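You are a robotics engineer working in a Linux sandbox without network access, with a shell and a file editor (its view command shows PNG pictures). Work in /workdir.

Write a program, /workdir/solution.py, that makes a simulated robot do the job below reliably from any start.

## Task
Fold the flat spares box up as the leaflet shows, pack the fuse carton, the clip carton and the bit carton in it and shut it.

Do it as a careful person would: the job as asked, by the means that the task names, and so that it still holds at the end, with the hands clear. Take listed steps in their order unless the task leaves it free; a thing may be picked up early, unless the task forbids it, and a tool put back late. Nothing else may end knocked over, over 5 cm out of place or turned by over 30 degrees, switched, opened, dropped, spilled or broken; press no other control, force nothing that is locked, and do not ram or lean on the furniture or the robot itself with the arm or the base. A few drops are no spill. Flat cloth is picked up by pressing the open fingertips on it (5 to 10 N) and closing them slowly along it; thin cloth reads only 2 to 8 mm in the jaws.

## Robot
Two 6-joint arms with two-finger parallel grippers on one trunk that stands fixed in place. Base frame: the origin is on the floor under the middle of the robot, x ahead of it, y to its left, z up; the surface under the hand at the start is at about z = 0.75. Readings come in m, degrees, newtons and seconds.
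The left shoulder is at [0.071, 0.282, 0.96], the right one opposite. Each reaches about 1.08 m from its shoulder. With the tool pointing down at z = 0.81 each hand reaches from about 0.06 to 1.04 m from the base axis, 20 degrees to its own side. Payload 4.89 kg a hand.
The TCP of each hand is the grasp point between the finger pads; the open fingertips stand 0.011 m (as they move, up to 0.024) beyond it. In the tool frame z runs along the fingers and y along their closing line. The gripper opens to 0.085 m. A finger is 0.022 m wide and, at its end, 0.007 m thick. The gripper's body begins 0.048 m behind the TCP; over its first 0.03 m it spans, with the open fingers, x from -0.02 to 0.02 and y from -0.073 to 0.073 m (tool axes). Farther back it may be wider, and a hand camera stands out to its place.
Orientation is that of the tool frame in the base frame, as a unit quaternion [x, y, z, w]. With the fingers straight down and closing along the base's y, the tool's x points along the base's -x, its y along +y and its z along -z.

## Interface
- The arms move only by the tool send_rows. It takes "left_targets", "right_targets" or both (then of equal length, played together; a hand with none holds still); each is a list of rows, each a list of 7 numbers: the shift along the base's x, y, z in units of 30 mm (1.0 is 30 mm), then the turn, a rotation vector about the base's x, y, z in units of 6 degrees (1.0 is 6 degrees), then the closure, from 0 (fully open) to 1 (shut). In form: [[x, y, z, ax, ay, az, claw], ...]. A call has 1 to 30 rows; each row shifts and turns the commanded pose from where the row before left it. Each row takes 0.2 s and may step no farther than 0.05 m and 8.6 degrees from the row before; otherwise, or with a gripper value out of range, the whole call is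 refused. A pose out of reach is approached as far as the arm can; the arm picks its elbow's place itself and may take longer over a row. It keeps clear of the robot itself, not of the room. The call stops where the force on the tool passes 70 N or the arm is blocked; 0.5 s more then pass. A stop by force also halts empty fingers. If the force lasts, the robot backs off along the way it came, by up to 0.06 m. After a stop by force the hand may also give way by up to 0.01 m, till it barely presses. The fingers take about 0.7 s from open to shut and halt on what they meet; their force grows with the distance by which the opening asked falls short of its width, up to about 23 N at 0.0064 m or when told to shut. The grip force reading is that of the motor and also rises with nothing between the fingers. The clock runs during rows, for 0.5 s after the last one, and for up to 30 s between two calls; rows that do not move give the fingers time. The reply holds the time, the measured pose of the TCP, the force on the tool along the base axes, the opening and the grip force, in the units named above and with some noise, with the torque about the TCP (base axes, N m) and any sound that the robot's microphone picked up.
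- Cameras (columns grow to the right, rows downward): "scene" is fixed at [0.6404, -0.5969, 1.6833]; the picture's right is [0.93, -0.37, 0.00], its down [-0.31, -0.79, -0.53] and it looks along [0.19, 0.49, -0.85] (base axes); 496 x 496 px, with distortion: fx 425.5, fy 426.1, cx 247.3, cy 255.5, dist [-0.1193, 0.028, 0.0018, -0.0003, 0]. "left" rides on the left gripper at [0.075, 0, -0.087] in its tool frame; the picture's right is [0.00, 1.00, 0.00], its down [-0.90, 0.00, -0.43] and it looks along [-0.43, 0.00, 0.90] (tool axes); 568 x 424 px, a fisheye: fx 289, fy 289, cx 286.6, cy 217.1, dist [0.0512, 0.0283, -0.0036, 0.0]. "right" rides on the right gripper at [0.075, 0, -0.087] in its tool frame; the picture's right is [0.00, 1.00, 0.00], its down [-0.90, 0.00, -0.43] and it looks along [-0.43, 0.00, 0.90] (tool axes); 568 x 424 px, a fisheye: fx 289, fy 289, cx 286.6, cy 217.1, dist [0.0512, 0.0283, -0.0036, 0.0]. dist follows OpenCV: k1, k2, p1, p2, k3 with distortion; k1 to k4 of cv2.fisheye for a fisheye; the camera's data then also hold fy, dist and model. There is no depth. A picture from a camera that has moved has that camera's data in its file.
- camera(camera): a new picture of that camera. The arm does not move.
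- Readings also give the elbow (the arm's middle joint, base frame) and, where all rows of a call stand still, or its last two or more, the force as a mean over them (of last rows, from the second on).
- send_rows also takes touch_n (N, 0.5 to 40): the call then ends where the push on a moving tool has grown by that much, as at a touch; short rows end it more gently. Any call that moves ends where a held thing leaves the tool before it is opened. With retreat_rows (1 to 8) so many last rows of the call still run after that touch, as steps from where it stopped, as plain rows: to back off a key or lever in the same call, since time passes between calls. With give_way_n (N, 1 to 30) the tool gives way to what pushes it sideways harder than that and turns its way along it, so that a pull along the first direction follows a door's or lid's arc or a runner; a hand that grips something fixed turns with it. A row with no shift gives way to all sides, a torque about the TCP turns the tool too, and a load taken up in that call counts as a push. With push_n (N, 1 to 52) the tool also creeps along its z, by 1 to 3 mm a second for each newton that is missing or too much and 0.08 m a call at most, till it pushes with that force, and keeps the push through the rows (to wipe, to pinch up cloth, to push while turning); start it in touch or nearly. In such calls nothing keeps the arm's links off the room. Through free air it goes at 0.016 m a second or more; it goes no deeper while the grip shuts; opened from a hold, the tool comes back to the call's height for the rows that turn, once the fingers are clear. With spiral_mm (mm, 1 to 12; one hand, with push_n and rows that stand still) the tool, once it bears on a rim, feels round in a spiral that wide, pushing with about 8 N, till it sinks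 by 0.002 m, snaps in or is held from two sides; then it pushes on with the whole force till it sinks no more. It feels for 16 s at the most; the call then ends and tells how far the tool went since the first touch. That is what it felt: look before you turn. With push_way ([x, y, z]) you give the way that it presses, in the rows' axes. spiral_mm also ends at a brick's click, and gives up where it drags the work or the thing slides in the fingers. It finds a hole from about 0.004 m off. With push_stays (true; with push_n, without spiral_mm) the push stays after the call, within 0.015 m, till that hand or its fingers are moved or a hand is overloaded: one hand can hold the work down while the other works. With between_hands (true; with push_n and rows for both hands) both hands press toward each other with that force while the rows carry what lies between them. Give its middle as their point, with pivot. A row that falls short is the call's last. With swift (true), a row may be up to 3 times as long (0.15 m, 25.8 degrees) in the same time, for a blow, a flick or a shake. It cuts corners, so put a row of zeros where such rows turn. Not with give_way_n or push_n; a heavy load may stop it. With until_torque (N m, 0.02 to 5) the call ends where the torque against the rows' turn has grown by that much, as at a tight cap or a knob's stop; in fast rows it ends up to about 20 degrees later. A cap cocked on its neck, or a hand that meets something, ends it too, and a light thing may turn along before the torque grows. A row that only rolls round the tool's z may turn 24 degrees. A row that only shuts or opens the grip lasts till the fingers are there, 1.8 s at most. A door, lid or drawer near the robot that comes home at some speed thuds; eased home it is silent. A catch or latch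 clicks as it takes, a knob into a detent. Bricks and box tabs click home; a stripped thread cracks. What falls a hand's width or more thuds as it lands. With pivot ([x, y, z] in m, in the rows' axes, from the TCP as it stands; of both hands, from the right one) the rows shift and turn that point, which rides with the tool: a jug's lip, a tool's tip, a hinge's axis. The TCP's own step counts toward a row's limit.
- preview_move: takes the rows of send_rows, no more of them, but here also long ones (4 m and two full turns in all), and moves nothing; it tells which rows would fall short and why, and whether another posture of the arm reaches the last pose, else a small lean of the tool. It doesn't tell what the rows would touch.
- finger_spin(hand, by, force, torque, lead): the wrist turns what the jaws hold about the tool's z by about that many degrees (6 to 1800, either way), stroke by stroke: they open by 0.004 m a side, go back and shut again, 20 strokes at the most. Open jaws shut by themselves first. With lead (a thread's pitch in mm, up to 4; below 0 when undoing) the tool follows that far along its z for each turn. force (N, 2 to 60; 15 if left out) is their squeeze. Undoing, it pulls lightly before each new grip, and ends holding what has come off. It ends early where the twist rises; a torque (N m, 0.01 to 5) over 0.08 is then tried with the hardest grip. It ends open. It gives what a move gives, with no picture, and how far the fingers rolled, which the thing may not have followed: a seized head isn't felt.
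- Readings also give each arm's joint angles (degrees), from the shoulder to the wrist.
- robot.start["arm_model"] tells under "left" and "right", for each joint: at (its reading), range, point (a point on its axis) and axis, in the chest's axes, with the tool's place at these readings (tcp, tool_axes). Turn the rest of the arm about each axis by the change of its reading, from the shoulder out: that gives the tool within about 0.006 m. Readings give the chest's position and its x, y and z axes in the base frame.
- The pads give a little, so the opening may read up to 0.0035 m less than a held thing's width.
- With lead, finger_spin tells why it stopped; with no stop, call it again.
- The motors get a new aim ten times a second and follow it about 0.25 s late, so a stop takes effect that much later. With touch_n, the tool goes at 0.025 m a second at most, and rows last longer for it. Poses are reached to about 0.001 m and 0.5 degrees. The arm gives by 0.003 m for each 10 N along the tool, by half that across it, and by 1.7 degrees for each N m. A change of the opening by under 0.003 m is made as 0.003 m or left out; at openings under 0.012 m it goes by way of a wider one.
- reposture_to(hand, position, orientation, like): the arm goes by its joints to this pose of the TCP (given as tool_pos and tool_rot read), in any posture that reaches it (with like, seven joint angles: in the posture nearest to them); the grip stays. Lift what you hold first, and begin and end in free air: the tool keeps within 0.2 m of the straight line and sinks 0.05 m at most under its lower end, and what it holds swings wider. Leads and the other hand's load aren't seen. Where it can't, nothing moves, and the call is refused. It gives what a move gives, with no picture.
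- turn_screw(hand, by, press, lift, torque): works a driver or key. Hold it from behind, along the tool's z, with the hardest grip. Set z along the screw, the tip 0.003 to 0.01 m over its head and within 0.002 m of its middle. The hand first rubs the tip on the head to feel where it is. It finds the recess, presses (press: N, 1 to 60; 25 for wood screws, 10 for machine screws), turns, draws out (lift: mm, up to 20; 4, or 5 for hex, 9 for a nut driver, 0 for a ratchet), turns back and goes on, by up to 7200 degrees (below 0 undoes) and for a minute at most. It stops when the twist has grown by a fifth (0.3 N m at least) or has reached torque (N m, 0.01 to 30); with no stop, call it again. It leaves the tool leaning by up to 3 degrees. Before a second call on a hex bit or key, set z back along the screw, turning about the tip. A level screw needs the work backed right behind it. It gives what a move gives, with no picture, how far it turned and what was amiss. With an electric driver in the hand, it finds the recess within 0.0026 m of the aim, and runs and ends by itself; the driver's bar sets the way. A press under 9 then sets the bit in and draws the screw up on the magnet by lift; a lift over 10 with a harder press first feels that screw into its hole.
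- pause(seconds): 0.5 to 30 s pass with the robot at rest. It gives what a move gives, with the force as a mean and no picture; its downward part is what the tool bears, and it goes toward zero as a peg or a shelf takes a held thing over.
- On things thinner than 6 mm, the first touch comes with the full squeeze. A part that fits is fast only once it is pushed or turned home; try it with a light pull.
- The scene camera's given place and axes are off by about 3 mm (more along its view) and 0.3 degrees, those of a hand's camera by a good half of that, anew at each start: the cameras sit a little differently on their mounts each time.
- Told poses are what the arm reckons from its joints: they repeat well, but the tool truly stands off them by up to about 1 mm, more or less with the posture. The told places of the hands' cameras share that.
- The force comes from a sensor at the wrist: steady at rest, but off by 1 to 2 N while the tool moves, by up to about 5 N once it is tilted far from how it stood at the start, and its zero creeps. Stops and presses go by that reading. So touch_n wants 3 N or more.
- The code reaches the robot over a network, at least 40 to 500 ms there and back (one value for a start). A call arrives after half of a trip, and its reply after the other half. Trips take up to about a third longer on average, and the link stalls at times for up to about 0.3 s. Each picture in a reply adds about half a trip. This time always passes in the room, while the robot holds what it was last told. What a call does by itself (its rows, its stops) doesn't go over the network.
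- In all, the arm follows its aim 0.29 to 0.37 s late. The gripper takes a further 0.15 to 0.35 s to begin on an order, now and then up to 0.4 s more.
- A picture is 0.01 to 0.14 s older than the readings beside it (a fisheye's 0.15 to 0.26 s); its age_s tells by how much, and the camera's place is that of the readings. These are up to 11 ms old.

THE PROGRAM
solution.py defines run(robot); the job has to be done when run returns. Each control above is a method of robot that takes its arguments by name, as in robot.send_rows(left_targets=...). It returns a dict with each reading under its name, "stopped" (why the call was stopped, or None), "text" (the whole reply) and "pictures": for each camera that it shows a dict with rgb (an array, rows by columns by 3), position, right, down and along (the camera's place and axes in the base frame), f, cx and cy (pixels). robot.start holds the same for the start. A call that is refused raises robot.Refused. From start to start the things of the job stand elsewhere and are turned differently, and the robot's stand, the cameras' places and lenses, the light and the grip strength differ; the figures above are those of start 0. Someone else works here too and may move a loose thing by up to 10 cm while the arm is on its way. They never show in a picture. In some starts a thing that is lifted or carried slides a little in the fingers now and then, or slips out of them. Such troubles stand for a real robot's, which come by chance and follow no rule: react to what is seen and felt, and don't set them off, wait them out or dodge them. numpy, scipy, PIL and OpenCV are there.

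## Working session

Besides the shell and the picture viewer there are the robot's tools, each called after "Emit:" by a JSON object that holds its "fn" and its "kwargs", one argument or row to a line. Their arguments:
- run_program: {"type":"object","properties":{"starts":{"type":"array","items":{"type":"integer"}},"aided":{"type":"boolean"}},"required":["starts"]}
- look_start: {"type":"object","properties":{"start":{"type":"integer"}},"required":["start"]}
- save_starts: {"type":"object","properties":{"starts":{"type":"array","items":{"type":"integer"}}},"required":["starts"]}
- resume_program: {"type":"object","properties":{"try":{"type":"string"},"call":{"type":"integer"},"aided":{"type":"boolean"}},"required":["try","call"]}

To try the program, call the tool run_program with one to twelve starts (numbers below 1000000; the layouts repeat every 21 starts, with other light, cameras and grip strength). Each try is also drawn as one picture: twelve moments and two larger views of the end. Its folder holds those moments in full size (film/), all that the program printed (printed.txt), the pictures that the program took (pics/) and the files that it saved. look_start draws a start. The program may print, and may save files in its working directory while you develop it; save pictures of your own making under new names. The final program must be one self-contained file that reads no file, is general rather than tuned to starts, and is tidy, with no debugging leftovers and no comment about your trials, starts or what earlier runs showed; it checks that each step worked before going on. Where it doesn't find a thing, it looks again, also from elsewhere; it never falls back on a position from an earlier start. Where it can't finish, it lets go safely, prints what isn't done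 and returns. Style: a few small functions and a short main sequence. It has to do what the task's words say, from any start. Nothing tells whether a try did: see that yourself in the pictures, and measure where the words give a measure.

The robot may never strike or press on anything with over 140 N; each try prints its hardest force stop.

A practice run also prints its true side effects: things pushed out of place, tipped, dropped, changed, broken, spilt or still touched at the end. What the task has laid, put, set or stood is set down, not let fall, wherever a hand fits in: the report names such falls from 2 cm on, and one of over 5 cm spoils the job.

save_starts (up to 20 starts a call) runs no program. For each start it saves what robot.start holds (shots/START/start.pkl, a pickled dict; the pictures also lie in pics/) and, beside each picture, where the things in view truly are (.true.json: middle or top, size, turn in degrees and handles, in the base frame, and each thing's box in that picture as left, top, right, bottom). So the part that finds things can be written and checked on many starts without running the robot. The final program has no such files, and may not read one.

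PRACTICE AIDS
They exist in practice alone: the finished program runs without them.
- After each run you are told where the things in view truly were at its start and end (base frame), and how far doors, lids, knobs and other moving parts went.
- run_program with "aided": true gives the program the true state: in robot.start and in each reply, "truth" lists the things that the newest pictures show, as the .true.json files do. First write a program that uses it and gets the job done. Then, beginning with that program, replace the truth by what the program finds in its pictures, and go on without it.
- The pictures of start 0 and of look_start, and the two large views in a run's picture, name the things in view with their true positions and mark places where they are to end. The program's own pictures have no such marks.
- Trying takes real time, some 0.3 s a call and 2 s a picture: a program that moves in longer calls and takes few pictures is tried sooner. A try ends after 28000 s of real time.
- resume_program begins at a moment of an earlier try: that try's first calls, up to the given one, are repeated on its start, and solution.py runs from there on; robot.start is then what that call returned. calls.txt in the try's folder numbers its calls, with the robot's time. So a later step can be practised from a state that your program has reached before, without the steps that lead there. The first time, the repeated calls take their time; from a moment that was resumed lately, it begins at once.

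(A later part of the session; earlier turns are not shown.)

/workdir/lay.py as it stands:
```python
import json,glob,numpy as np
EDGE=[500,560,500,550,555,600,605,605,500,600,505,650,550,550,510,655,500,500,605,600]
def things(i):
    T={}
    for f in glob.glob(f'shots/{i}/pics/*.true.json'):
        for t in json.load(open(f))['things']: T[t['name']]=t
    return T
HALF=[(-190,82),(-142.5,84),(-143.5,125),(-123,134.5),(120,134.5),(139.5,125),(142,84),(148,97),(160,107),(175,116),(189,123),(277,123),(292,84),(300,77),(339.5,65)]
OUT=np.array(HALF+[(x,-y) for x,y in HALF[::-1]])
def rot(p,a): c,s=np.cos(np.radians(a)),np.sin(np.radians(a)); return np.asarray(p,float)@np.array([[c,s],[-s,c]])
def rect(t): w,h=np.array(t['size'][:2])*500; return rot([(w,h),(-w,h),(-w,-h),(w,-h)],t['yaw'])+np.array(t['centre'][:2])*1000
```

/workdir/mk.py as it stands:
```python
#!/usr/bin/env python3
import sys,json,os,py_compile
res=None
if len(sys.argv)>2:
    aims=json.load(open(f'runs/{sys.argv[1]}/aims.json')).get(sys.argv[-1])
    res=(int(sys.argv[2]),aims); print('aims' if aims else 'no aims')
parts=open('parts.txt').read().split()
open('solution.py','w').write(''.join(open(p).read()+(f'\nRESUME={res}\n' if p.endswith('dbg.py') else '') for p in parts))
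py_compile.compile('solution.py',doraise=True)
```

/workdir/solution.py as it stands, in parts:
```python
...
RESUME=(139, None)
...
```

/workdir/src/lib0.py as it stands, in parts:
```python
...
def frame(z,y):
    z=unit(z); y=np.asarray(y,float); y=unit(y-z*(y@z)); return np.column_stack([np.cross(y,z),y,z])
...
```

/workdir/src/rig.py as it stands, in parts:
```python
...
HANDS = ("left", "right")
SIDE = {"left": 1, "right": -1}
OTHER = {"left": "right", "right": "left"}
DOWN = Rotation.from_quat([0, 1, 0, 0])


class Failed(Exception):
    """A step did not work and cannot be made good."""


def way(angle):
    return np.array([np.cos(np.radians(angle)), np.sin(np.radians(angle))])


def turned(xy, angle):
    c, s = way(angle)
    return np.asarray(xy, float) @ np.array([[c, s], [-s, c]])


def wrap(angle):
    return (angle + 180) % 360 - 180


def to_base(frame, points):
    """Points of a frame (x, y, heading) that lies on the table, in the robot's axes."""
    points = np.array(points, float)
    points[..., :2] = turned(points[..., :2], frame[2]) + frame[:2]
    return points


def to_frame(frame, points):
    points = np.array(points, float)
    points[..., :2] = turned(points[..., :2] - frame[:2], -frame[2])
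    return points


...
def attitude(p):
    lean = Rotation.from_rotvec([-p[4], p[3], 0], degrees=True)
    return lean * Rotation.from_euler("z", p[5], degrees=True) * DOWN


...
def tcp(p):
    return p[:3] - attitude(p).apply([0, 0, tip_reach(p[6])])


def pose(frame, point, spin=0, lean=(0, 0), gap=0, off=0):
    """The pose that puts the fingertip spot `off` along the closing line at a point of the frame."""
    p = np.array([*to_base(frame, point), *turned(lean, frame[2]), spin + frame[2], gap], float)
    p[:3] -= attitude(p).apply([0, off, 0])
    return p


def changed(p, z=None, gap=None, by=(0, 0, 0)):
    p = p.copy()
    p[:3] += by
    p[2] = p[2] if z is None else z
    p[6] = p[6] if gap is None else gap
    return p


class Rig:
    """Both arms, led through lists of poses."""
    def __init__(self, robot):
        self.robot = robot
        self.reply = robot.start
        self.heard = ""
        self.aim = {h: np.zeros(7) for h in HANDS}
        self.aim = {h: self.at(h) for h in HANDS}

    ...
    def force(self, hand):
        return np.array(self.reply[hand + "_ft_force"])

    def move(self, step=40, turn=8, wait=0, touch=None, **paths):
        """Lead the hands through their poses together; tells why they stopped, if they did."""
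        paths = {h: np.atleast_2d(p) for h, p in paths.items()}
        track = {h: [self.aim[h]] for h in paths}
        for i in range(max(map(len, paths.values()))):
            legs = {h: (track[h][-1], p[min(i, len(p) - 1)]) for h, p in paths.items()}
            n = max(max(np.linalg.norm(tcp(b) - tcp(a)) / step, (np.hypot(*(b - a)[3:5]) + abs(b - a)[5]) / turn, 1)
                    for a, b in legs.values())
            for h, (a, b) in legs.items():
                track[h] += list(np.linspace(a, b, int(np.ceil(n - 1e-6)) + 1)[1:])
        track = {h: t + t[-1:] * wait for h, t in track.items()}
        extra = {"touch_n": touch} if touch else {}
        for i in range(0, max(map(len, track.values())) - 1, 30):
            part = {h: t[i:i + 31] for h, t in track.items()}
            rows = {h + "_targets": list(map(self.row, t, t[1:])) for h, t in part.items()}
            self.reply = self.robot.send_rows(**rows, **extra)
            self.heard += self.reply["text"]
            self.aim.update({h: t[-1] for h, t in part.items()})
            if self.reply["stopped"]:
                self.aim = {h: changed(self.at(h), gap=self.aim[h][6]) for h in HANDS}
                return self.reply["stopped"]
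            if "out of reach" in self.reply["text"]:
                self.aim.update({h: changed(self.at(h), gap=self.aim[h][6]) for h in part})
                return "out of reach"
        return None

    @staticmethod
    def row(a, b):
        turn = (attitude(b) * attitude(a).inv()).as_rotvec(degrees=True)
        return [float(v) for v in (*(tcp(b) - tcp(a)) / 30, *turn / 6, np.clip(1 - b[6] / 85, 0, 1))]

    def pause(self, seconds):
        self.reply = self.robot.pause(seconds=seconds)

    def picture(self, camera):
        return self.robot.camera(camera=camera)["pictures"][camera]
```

```bash
cd /workdir; python3 - <<'E'
s=open('src/rig.py').read()
a=s.index('    def move(self'); b=s.index('    @staticmethod')
s=s[:a]+'''    def go(self, hand, *poses, **how):
        return self.move({hand: poses}, **how)

    def move(self, paths, step=40, wait=0, touch=None):
        """Lead the hands through their poses together, `step` mm a row; tells whether a touch ended it."""
        paths = {h: np.atleast_2d(p) for h, p in paths.items()}
        track = {h: [self.aim[h]] for h in paths}
        for i in range(max(map(len, paths.values()))):
            legs = {h: (track[h][-1], p[min(i, len(p) - 1)]) for h, p in paths.items()}
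            n = max(max(np.linalg.norm(tcp(b) - tcp(a)) / step, (np.hypot(*(b - a)[3:5]) + abs(b - a)[5]) / 8, 1)
                    for a, b in legs.values())
            for h, (a, b) in legs.items():
                track[h] += list(np.linspace(a, b, int(np.ceil(n - 1e-6)) + 1)[1:])
        track = {h: t + t[-1:] * wait for h, t in track.items()}
        extra = {"touch_n": touch} if touch else {}
        for i in range(0, max(map(len, track.values())) - 1, 30):
            part = {h: t[i:i + 31] for h, t in track.items()}
            rows = {h + "_targets": list(map(self.row, t, t[1:])) for h, t in part.items()}
            self.reply = self.robot.send_rows(**rows, **extra)
            self.aim.update({h: t[-1] for h, t in part.items()})
            stop = self.reply["stopped"]
            if stop or "out of reach" in self.reply["text"]:
                self.aim.update({h: changed(self.at(h), gap=self.aim[h][6]) for h in (HANDS if stop else part)})
                if touch and stop and "as much as was asked" in stop:
                    return True
                raise Failed(stop or "a pose is out of reach")
        return False

'''+s[b:]
s=s.replace('        self.heard = ""\n','')
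open('src/rig.py','w').write(s)
E
cat > src/fold.py <<'E'


# ---------------------------------------------------------------- laying the blank out
def reaching(hand, p):
    """The pose, leant toward the shoulder as far as the reach asks, with its lowest edge kept at its height."""
    out = p[:2] - SHOULDER[hand]
    lean = np.clip((np.linalg.norm(out) - REACH) / 4.5, 0, 15)
    p = np.array([*p[:3], *(-lean * out / np.linalg.norm(out)), *p[5:]])
    return changed(p, by=(0, 0, heel(p)))


def cage(frame, sense, edge, z=-2, slack=0):
    """Shut fingers in a front corner of the blank and in the notch across from it."""
    front, back = ("right", "left") if frame[2] * sense > 0 else ("left", "right")
    side = sense if frame[2] == 0 else np.sign(frame[2]) * sense
    return front, back, side


def cage(frame, corner, front_hand, z=-2, slack=0):
    """Shut fingers in one front corner of the blank (1 left, -1 right) and in the notch across from it."""
    points = {front_hand: (-151.5 - slack, corner * (95.5 + slack), z),
              OTHER[front_hand]: (148 + 0.6 * slack, -corner * (115 + 1.4 * slack), z)}
    return {h: reaching(h, pose(frame, p, 90 * SIDE[front_hand])) for h, p in points.items()}


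def slide_path(start, goal, cartons):
    """Frames from start to goal along the gentlest bow that keeps the blank off the cartons and their board."""
    t = np.linspace(0, 1, 31)[:, None]
    headings = start[2] + t * (goal[2] - start[2])
    middles = (1 - t) * to_base(start, MIDDLE) + t * to_base(goal, MIDDLE)
    rim = outline(BLANK, 0, 0)[:, :2]

    def bowed(bow):
        bent = middles - [0, bow] * np.minimum(np.minimum(4 * t, 2 - 2 * t), 1)
        return np.array([[*(m - turned(MIDDLE, h[0])), h[0]] for m, h in zip(bent, headings)])

    def room(path):
        return min(np.linalg.norm(to_base(f, rim) - c[:2], axis=1).min() for f in path[3:] for c in cartons)

    return max(map(bowed, range(0, 101, 10)), key=lambda path: min(room(path), 85))


def slide_blank(rig, frame, goal, edge, cartons):
    """Cage the blank between the fingers and slide it to the goal, or half way round if it is out of reach."""
    front_hand = "right" if frame[2] > 0 else "left"
    corner = SIDE[front_hand]
    if frame[2] < -95:
        corner, middle = -corner, (edge + 170, to_base(frame, MIDDLE)[1] - 30)
        goal = np.array([*(middle - turned(MIDDLE, -75)), -75])
    held = lambda f, z=-2, slack=0: cage(f, corner, front_hand, z, slack)
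    path = [held(f) for f in slide_path(frame, goal, cartons)]
    for hand in HANDS:
        if path[0][hand][0] < edge + 15:
            for p in path:
                p[hand][2] += 3 * (edge - 25 < p[hand][0] < edge)
    first = {h: changed(p, z=path[0][h][2]) for h, p in held(frame, slack=7).items()}
    rig.move({h: [held(frame, 90, 7)[h], changed(p, z=12)] for h, p in first.items()})
    rig.move({h: [first[h], first[h], path[0][h]] for h in HANDS}, step=4)
    rig.move({h: [p[h] for p in path] for h in HANDS})
    rig.move(held(goal, 0, 4), step=3)
    rig.move(held(goal, 90, 4))


# ---------------------------------------------------------------- folding
def hold_down(rig, hand, frame, point, lean):
    """Press the card on the table with the shut fingers."""
    p = pose(frame, (*point, 0), -90 * SIDE[hand], lean)
    rig.go(hand, changed(p, z=HOVER), changed(p, z=14))
    rig.go(hand, changed(p, z=heel(p) - 7), step=5)
    if rig.force(hand)[2] < 10:
        raise Failed("the card is not held down")


def crease(rig, hand, frame, hinge, out, arm, top):
    """Fold a panel that overhangs the table up from below, past where it is to stay, and let it spring back."""
    spin = (out + 45 * SIDE[hand]) % 180 - 90 - 45 * SIDE[hand]

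    def at(angle):
        c, s = way(angle)
        p = pose(frame, (*(hinge + way(out) * (arm * c + MID * s)), MID + arm * s - MID * c), spin,
                 way(out) * np.interp(angle, [110, 170], [45, 15]))
        up = attitude(p).apply([0, PAD[1], 0])
        return changed(p, by=-up * np.sign(up[2]))

    under = changed(at(0), by=(0, 0, -24))
    outside = changed(under, by=(*way(out + frame[2]) * 28, 8))
    rest = int(0.4 * top)
    rig.go(hand, changed(outside, z=HOVER), outside, outside, under)
    rig.go(hand, *map(at, [*range(-10, top, 10), top]), step=8)
    rig.pause(5.5)
    rig.go(hand, *map(at, [*range(top - 15, rest, -15), rest]), changed(at(rest), z=HOVER))


def fold_ear(rig, hand, frame, end, top):
    """Sweep an ear (end 1 at the back, -1 at the front) round into the tray."""
    def at(angle, z=20):
        c, s = way(angle)
        off = MID + PAD[1] * abs(s) + PAD[0] * abs(c)
        return pose(frame, (end * (83.2 + 40 * c + off * s), SIDE[hand] * (87 + off * c - 40 * s), z), -90 * SIDE[hand])

    rig.go(hand, at(-45, HOVER), at(-45))
    rig.go(hand, *map(at, range(-30, top + 1, 10)), step=10)
    rig.pause(3)
    rig.go(hand, *map(at, range(top - 20, 55, -15)), at(55), at(55, HOVER))


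def roll_front(rig, frame):
    """Raise the front wall with the open left hand and roll the inner wall over the ears."""
    def at(wall, inner):
        lean = np.interp(inner, [35, 100], [35, 0])
        c, s = way(inner or wall)
        top = way(np.interp(inner, [0, 90, 150], [0, 55, 65]))
        if inner:
            x, z = -84.6 + 6.9 * top[1] + 32 * s - MID * c, 50.4 + 6.9 * top[0] + 32 * c + MID * s
        else:
            x, z = -84.6 - 85 * c - MID * s, MID + 85 * s - MID * c
        gap = 46 if inner <= 90 else min(46, x + 87)
        return pose(frame, (x, 35, z), -90, (-lean, 0), gap, gap / 2 + np.interp(inner + lean, [80, 100], [PAD[1], 0]))

    under = changed(at(0, 0), by=(-8, 0, -38))
    outside = changed(under, by=(-28, 0, 20))
    rig.go("left", changed(outside, z=HOVER), outside, outside, under)
    rig.go("left", *[at(a, 0) for a in range(-15, 91, 5)], *[at(90, a) for a in range(5, 121, 5)], wait=1)


def lock_front(rig, frame):
    """Pinch the inner wall home, low down, then press its top till the tabs click."""
    for gap, z in ((42, 29), (38, 20), (33, 13), (28, 9), (24, 9), (19, 11), (14, 13), (10, 14), (0, 15)):
        rig.go("left", pose(frame, (-87 + max(gap, 10) / 2, 35, z), -90, gap=gap), step=3, wait=3)
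    pinched = rig.at("left")[6]
    rig.go("left", changed(rig.aim["left"], gap=30), wait=5)
    top = pose(frame, (-82, 35, 70), -90)
    rig.go("left", changed(rig.aim["left"], z=70), top, wait=3)
    rig.go("left", changed(top, z=54))
    rig.go("left", changed(top, z=46), step=2, wait=3)
    clicked = "click" in rig.reply["text"]
    rig.go("left", changed(top, z=HOVER))
    if pinched > 12 or not clicked:
        raise Failed("the front wall has not locked")


# ---------------------------------------------------------------- moving the tray
def take_wall(rig, grip):
    """Take the tray by a side wall with the right hand."""
    above = changed(grip, gap=24, by=attitude(grip).apply([0, 0, -42]))
    rig.go("right", changed(above, z=HOVER), above)
    if rig.go("right", changed(grip, gap=24), touch=10):
        raise Failed("the fingers have missed the side wall")
    rig.go("right", grip, wait=4)
    if not 1 < rig.at("right")[6] < 7:
        raise Failed("the side wall is not in the fingers")


def leave_wall(rig):
    grip = changed(rig.aim["right"], z=23, gap=24)
    rig.go("right", grip, wait=4)
    above = changed(grip, by=attitude(grip).apply([0, 0, -55]))
    rig.go("right", above, changed(above, z=HOVER, gap=0))


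def drag_tray(rig, frames, point, spin):
    take_wall(rig, pose(frames[0], (*point, 22), spin))
    rig.go("right", *[pose(f, (*point, 23.5), spin) for f in frames], step=20)
    leave_wall(rig)


# ---------------------------------------------------------------- packing and shutting
def put_carton(rig, carton, width, tray, slot):
    """Take a carton across its width with the left hand and set it down in the tray."""
    grip = pose(carton, (0, 0, BOARD + 3), gap=width + 18)
    rig.go("left", changed(grip, z=42))
    if rig.go("left", grip, touch=8):
        raise Failed("the fingers have met something beside the carton")
    rig.go("left", changed(grip, gap=width - 8), wait=5)
    if abs(rig.at("left")[6] - width) > 4:
        raise Failed("the carton is not in the fingers")
    above = pose(tray, (*slot, 68), -90, gap=width - 8)
    rig.go("left", changed(rig.aim["left"], z=68), changed(rig.aim["left"], z=68), above, above, changed(above, z=30))
    rig.go("left", changed(above, z=0), touch=4)
    rig.go("left", changed(rig.aim["left"], gap=width + 10), wait=4)
    rig.go("left", changed(rig.aim["left"], z=HOVER))


def shut_lid(rig, tray):
    """The left hand swings the lid over; the right holds the tray, then bends the flap in behind the front wall."""
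    def lid(angle):
        c, s = way(angle)
        arm = np.interp(angle, [60, 110, 135, 180], [148, 65, 65, 61])
        arm, z = (arm + 49, MID) if angle <= 90 else (arm, 50.4)
        lean = np.interp(angle, [0, 40, 110, 170], [30, 45, 45, 0])
        return pose(tray, (-86.6 - arm * c - MID * s, 30, z + arm * s - MID * c), -90, (-lean, 0), 0, PAD[1])

    def flap(x, z=57):
        return pose(tray, (x + PAD[0], -20, z), 180, (np.interp(x, [76, 98], [15, 5]), 0))

    take_wall(rig, pose(tray, (55, -86.5, 24), 180, (25, 0)))
    rig.go("right", changed(rig.aim["right"], z=20), step=2)
    under = changed(lid(0), by=(0, 0, -26))
    outside = changed(under, by=(-50, 0, 8))
    rig.go("left", changed(outside, z=130), outside, outside, under)
    rig.go("left", *map(lid, range(0, 136, 5)), step=10, wait=2)
    leave_wall(rig)
    rig.go("right", changed(flap(125, 100), by=(0, -60, 0)), flap(125))
    rig.go("left", *map(lid, [140, 145, 150, 155, 160, 165]), step=5, wait=2)
    rig.go("right", flap(105), flap(77), step=3, wait=2)
    rig.go("left", lid(168), lid(171), lid(174), step=2, wait=2)
    rig.go("right", flap(100, 59), flap(120, HOVER), step=10)
    rig.go("left", lid(178), lid(181.5), step=2, wait=5)
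    rig.go("left", changed(lid(180), z=HOVER), step=10)
E
python3 - <<'E'
s=open('src/fold.py').read()
a=s.index('def cage(frame, sense'); b=s.index('def cage(frame, corner')
open('src/fold.py','w').write(s[:a]+s[b:])
s=open('src/rig.py').read()
s=s.replace('''DOWN = Rotation.from_quat([0, 1, 0, 0])
''','''DOWN = Rotation.from_quat([0, 1, 0, 0])
SHOULDER = {"left": np.array([60, 420]), "right": np.array([60, -420])}
REACH = 890
PAD = (11, 7.5)  # half the width and half the thickness of the shut fingertips
HOVER = 110
''')
s=s.replace('''def pose(frame''','''def heel(p):
    """How far the lowest corner of the shut fingertips lies under their middle."""
    return np.abs(attitude(p).as_matrix()[2, :2]) @ PAD


def pose(frame''')
open('src/rig.py','w').write(s)
E
cat > src/see.py <<'E'


# ---------------------------------------------------------------- the things, in their own frames
# The box's frame lies in the middle of its bottom, with x toward the lid; outlines give the half with y > 0.
MID = 1.4  # half the card's thickness
BLANK = [(-190, 0), (-190, 82), (-142.5, 84), (-143.5, 125), (-123, 134.5), (120, 134.5), (139.5, 125), (140, 90),
         (148, 97), (160, 107), (175, 116), (189, 123), (277, 123), (292, 84), (300, 77), (339.5, 65), (339.5, 0)]
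MIDDLE = np.array([75.0, 0])
BOARD = 9
CARTONS = {"clip": (75, 46, 21), "fuse": (60, 44, 20), "bit": (70, 40, 19)}
SLOTS = {"clip": (-42, 0), "fuse": (20, -36), "bit": (20, 36)}


def outline(half, bottom, top, spacing=12):
    """Rows of x, y, outward normal, bottom and top along an outline and its mirror image."""
    rows = []
    for a, b in zip(np.array(half, float), np.array(half[1:], float)):
        length = np.linalg.norm(b - a)
        n = max(round(length / spacing), 1)
        rows += [(*(a + (b - a) * (i + 0.5) / n), *turned((b - a) / length, 90), bottom, top) for i in range(n)]
    return np.vstack([rows, np.array(rows) * [1, -1, 1, -1, 1, 1]])


def look(rig, x, y, height=230, apart=170):
    """Raise both hands on either side of a spot and take their pictures."""
    poses = {h: pose(np.zeros(3), (min(x, 740), y + SIDE[h] * apart, height), -90 * SIDE[h]) for h in HANDS}
    rig.move({h: [changed(rig.aim[h], z=max(rig.aim[h][2], HOVER)), p] for h, p in poses.items()}, wait=2)
    return [rig.picture(h) for h in HANDS]
E
cat > src/main0.py <<'E'


def flipped(frame):
    return np.array([*frame[:2], wrap(frame[2] + 180)])
def see(rig,tag,fr,dx=0):
    look(rig,fr[0]+dx,fr[1]); keep(tag); f=true_frame(); log(rig,tag,None,[]); return f
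def true_carton(name):
    t=TRUTH[name+' carton']; return np.array([t['centre'][0]*1000,t['centre'][1]*1000,(t['yaw']+170)%180-170])
def run(robot):
    rig=Rig(Spy(robot)); RIG.append(rig)
    try: job(rig)
    except Failed as e:
        print('FAILED',e); log(rig,'fail',LAST[0]); rig.picture('scene')
def job(rig):
    look(rig,720,-25,410,200); keep('survey'); fr=true_frame()
    edge=EDGE[np.argmin(np.linalg.norm(np.array(STARTS)-fr[:2],axis=1))]
    cartons=[true_carton(n) for n in CARTONS]
    goal=np.array([edge+22,min(-80,min(c[1] for c in cartons)-215),0])
    for i in range(3):
        slide_blank(rig,fr,goal,edge,cartons); fr=see(rig,'blank',goal,50); print('off',fr-goal)
        if abs(fr[0]-goal[0]-3)<18 and abs(fr[2])<4: break
    for h in HANDS:
        rig.go(h,changed(rig.aim[h],z=230)*[1,1,1,1,1,-1,1],wait=2); rig.picture(h); keep('rev'); rig.go(h,rig.aim[h]*[1,1,1,1,1,-1,1])
    hold={'right':((25,-25),(10,-20)),'left':((10,25),(0,22))}
    hold_down(rig,'right',fr,*hold['right']); crease(rig,'left',fr,(-62,86.5),90,35,170); fr=see(rig,'side',fr,50)
    hold_down(rig,'left',fr,*hold['left']); crease(rig,'right',fr,(-62,-86.5),-90,35,170)
    fold_ear(rig,'right',fr,1,160); fold_ear(rig,'right',fr,-1,140); fr=see(rig,'ears',fr,50)
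    hold_down(rig,'right',fr,*hold['right']); fold_ear(rig,'left',fr,1,160); fold_ear(rig,'left',fr,-1,140); log(rig,'ears2',fr,[]); LAST[0]=fr
    roll_front(rig,fr); log(rig,'rolled',fr,['left']); lock_front(rig,fr); fr=see(rig,'tray',fr,50)
    path=[np.array([np.interp(t,[0,.45,1],[fr[0],edge+50,edge+225]),fr[1],fr[2]+t*(-180-fr[2])]) for t in np.linspace(0,1,37)]
    drag_tray(rig,path,(50,86.5),180); fr=flipped(see(rig,'turned',path[-1],-80))
    hold_down(rig,'right',fr,(-205,-15),(0,-20)); crease(rig,'left',fr,(-255,82),90,30,170); crease(rig,'left',fr,(-298.8,35),180,30,115); fr=flipped(see(rig,'wing',fr,-80))
    hold_down(rig,'left',fr,(-205,15),(0,20)); crease(rig,'right',fr,(-255,-82),-90,30,170); fr=flipped(see(rig,'wings',fr,-80))
    goal=np.array([max(edge+92,680),-75,-10]); drag_tray(rig,[fr,goal],(-50,-86.5),0); fr=flipped(see(rig,'pulled',goal)); LAST[0]=fr
    for n,size in CARTONS.items():
        c=true_carton(n); rig.go('left',pose(c,(0,0,HOVER),gap=size[1]+18),wait=2); rig.picture('left'); keep(n)
        c2=true_carton(n)
        if np.abs(c2-c).max()>3: print('MOVED',n,c,c2); c=c2; rig.go('left',pose(c,(0,0,HOVER),gap=size[1]+18),wait=2); rig.picture('left'); keep(n)
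        put_carton(rig,c,size[1],fr,SLOTS[n]); print(n,to_frame(fr,true_carton(n)[:2]),true_carton(n)[2]); fr=flipped(see(rig,'packed',fr))
    shut_lid(rig,fr); see(rig,'shut',fr)
E
cat > src/dbg.py <<'E'


# ---------------------------------------------------------------- development aids
import json
np.set_printoptions(precision=1,suppress=True,linewidth=200)
EDGE=[500,560,500,550,555,600,605,605,500,600,505,650,550,550,510,655,500,500,605,600]
STARTS=[(644,-203),(707,-218),(739,-137),(793,-38),(735,-228),(839,-285),(760,-192),(808,-271),(732,-191),(776,-40),(675,-280),(781,-181),(714,-246),(696,-68),(727,-243),(837,-130),(679,-65),(671,-169),(839,-47),(765,-51)]
TRUTH={}; FRESH=set(); NCALL=[0]; RIG=[]; LAST=[None]; KEPT=[]; PICS=[]
AB={'left side':'L','right side':'R','left front ear':'lf','right front ear':'rf','left back ear':'lb','right back ear':'rb','front wall':'F','wall top':'T','inner wall':'I','back wall':'B','lid':'lid','left lid wing':'lw','right lid wing':'rw','lid flap':'fl'}
def _note(r):
    FRESH.clear()
    for t in r.get('truth') or []:
        n=t['name'].replace('flat spares box','').strip() or 'box'
        if n in TRUTH and (n=='box' or 'carton' in n):
            d=np.linalg.norm(np.array(t['centre'])-TRUTH[n]['centre'])
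            if d>.012: print(f'   ~{NCALL[0]} {n} {TRUTH[n]["centre"]}{TRUTH[n]["yaw"]:.0f} -> {t["centre"]}{t["yaw"]:.0f}',file=LOG,flush=True)
        TRUTH[n]=t; FRESH.add(n)
LOG=open('long.txt','w')
class Spy:
    def __init__(s,robot): s._r=robot; s.start=robot.start; s.Refused=robot.Refused; _note(robot.start)
    def __getattr__(s,n):
        f=getattr(s._r,n)
        def call(**k):
            r=f(**k); NCALL[0]+=1; _note(r)
            if n=='camera': PICS.append((NCALL[0],k['camera'],r['pictures'][k['camera']]))
            else:
                ex=[l for l in r['text'].split('\n') if l and not any(l.startswith(a) for a in ('time_s','left_','right_','chest','left joints allow','right joints allow','stops so far'))]
                if ex: print(f'   !{NCALL[0]}',' | '.join(ex)[:300],file=LOG,flush=True)
                if RIG: RIG[0].reply=r; log(RIG[0],'',LAST[0],file=LOG)
            return r
        return call
def keep(tag):
    import pickle
    KEPT.append(dict(tag=tag,pics=[(n,c,{k:v for k,v in p.items()}) for n,c,p in PICS],truth=dict(TRUTH),fresh=set(FRESH))); PICS.clear()
    pickle.dump(KEPT[-1],open(f'look_{len(KEPT):02d}_{tag}.pkl','wb'))
def true_frame():
    b=TRUTH['box']; return np.array([b['centre'][0]*1000,b['centre'][1]*1000,wrap(b['yaw']+90)])
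def log(g,tag,fr=None,hands=HANDS,file=None):
    fr=np.zeros(3) if fr is None else fr
    o=f'{NCALL[0]:3d} {tag:7s}'
    for h in hands:
        p=g.at(h); f=g.force(h); f[:2]=turned(f[:2],-fr[2]); o+=f' {h[0]}{to_frame(fr,p[:3])}g{p[6]:.0f} f{f}'
    if 'box' in FRESH:
        b=TRUTH['box']; t=true_frame(); o+=' box(%.0f,%.0f,%.0f,h%.0f,t%.0f)'%(*to_frame(fr,t[:2]),b['centre'][2]*1000-751,wrap(t[2]-fr[2]),b['tilt'])
    o+=' '+' '.join(f"{a}={TRUTH[n]['now']:.0f}" for n,a in AB.items() if n in FRESH and abs(TRUTH[n]['now'])>1.5)
    print(o,file=file or LOG,flush=True)
    if tag in('fail','shut'): print(o)
AIMS={}
_move=Rig.move; _init=Rig.__init__; _pause=Rig.pause
def _keep(g):
    AIMS[NCALL[0]]={h:[float(v) for v in g.aim[h]] for h in HANDS}; json.dump(AIMS,open('aims.json','w'))
def _m(g,*a,**k):
    try: return _move(g,*a,**k)
    finally: _keep(g)
def _p(g,*a,**k):
    _pause(g,*a,**k); _keep(g)
def _i(g,robot):
    _init(g,robot)
    if RESUME: NCALL[0]=RESUME[0]
    if RESUME and RESUME[1]: g.aim={h:np.array(v) for h,v in RESUME[1].items()}
Rig.move=_m; Rig.__init__=_i; Rig.pause=_p
E
echo "src/rig.py src/see.py src/fold.py src/dbg.py src/main0.py" > parts.txt; ./mk.py
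python3 - <<'E'
import os; os.chdir('/tmp')
import sys; sys.path.insert(0,'/workdir')
import solution as S, numpy as np
os.chdir('/workdir')
from lay import *
for i in range(20):
    T=things(i); b=T['flat spares box']; fr=np.array([b['centre'][0]*1000,b['centre'][1]*1000,S.wrap(b['yaw']+90)]); e=EDGE[i]
    cs=[np.array(T[n+' carton']['centre'])*1000 for n in S.CARTONS if n+' carton' in T]
    goal=np.array([e+22,min(-80,min(c[1] for c in cs)-215),0])
    class R:
        def move(s,p,**k):
            if len(np.atleast_2d(p['left']))>20:
                L,Rr=np.array(p['left']),np.array(p['right'])
                print(i,fr,'rad',[int(np.linalg.norm(q[:,:2]-S.SHOULDER[h],axis=1).max()) for h,q in (('left',L),('right',Rr))],'x-e',int(L[0,0]-e),int(L[:,0].min()-e),int(Rr[0,0]-e),int(Rr[:,0].min()-e),'spin',L[[0,-1],5],'ymin',int(Rr[:,1].min()))
    S.slide_blank(R(),fr,goal,e,cs)
E
```

```text
0 [ 644. -203.   64.] rad [721, 604] x-e 105 105 163 -129 spin [-26. -90.] ymin -381
1 [ 707. -218.   82.] rad [772, 721] x-e 53 53 220 -129 spin [ -8. -90.] ymin -381
2 [ 739. -137.   89.] rad [721, 782] x-e 126 125 331 -129 spin [ -1. -90.] ymin -312
3 [ 793.  -38. -125.] rad [792, 828] x-e 251 19 252 252 spin [-35.  15.] ymin -225
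4 [ 735. -228.   82.] rad [768, 749] x-e 86 86 253 -129 spin [ -8. -90.] ymin -391
5 [ 839. -285.  106.] rad [864, 912] x-e 87 84 372 -129 spin [ 16. -90.] ymin -439
6 [ 760. -192.  117.] rad [812, 864] x-e -14 -14 308 -129 spin [ 27. -90.] ymin -402
7 [ 808. -271.   80.] rad [843, 815] x-e 115 115 270 -129 spin [-10. -90.] ymin -436
8 [ 732. -191.   82.] rad [732, 748] x-e 138 137 305 -129 spin [ -8. -90.] ymin -381
9 [776. -40. -60.] rad [775, 744] x-e 182 -129 150 150 spin [30. 90.] ymin -231
10 [ 675. -280.   99.] rad [745, 733] x-e 33 33 288 -129 spin [  9. -90.] ymin -477
11 [ 781. -181.   79.] rad [851, 789] x-e 46 46 195 -129 spin [-11. -90.] ymin -373
12 [ 714. -246.   93.] rad [764, 757] x-e 41 41 267 -129 spin [  3. -90.] ymin -432
13 [696. -68.  71.] rad [764, 699] x-e 85 85 186 -129 spin [-19. -90.] ymin -296
14 [ 727. -243.  109.] rad [773, 809] x-e 60 58 356 -129 spin [ 19. -90.] ymin -487
15 [ 837. -130.  115.] rad [856, 947] x-e 15 14 332 -129 spin [ 25. -90.] ymin -315
16 [679. -65.  48.] rad [721, 615] x-e 192 170 148 -129 spin [-42. -90.] ymin -241
17 [ 671. -169.   19.] rad [834, 511] x-e 273 170 58 -129 spin [-71. -90.] ymin -308
18 [ 839.  -47. -114.] rad [807, 876] x-e 208 19 278 278 spin [-24.  15.] ymin -228
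19 [ 765.  -51. -127.] rad [777, 873] x-e 179 19 167 167 spin [-37.  15.] ymin -311
```

```bash
cd /workdir; python3 - <<'E'
s=open('src/dbg.py').read()
a=s.index('def keep(tag)'); b=s.index('def true_frame')
s=s[:a]+'''def keep(tag):
    KEPT.append(dict(tag=tag,pics=list(PICS),truth=dict(TRUTH),fresh=list(FRESH))); PICS.clear()
    json.dump(KEPT,open('looks.json','w'))
'''+s[b:]
s=s.replace("PICS.append((NCALL[0],k['camera'],r['pictures'][k['camera']]))","PICS.append((NCALL[0],k['camera'],NPIC[0])); NPIC[0]+=1").replace("PICS=[]","PICS=[]; NPIC=[0]")
open('src/dbg.py','w').write(s)
E
sed -i 's/range(0, 101, 10)), key=lambda path: min(room(path), 85)/range(0, 61, 10)), key=lambda path: min(room(path), 80)/' src/fold.py; ./mk.py
```

```text
(no output)
```

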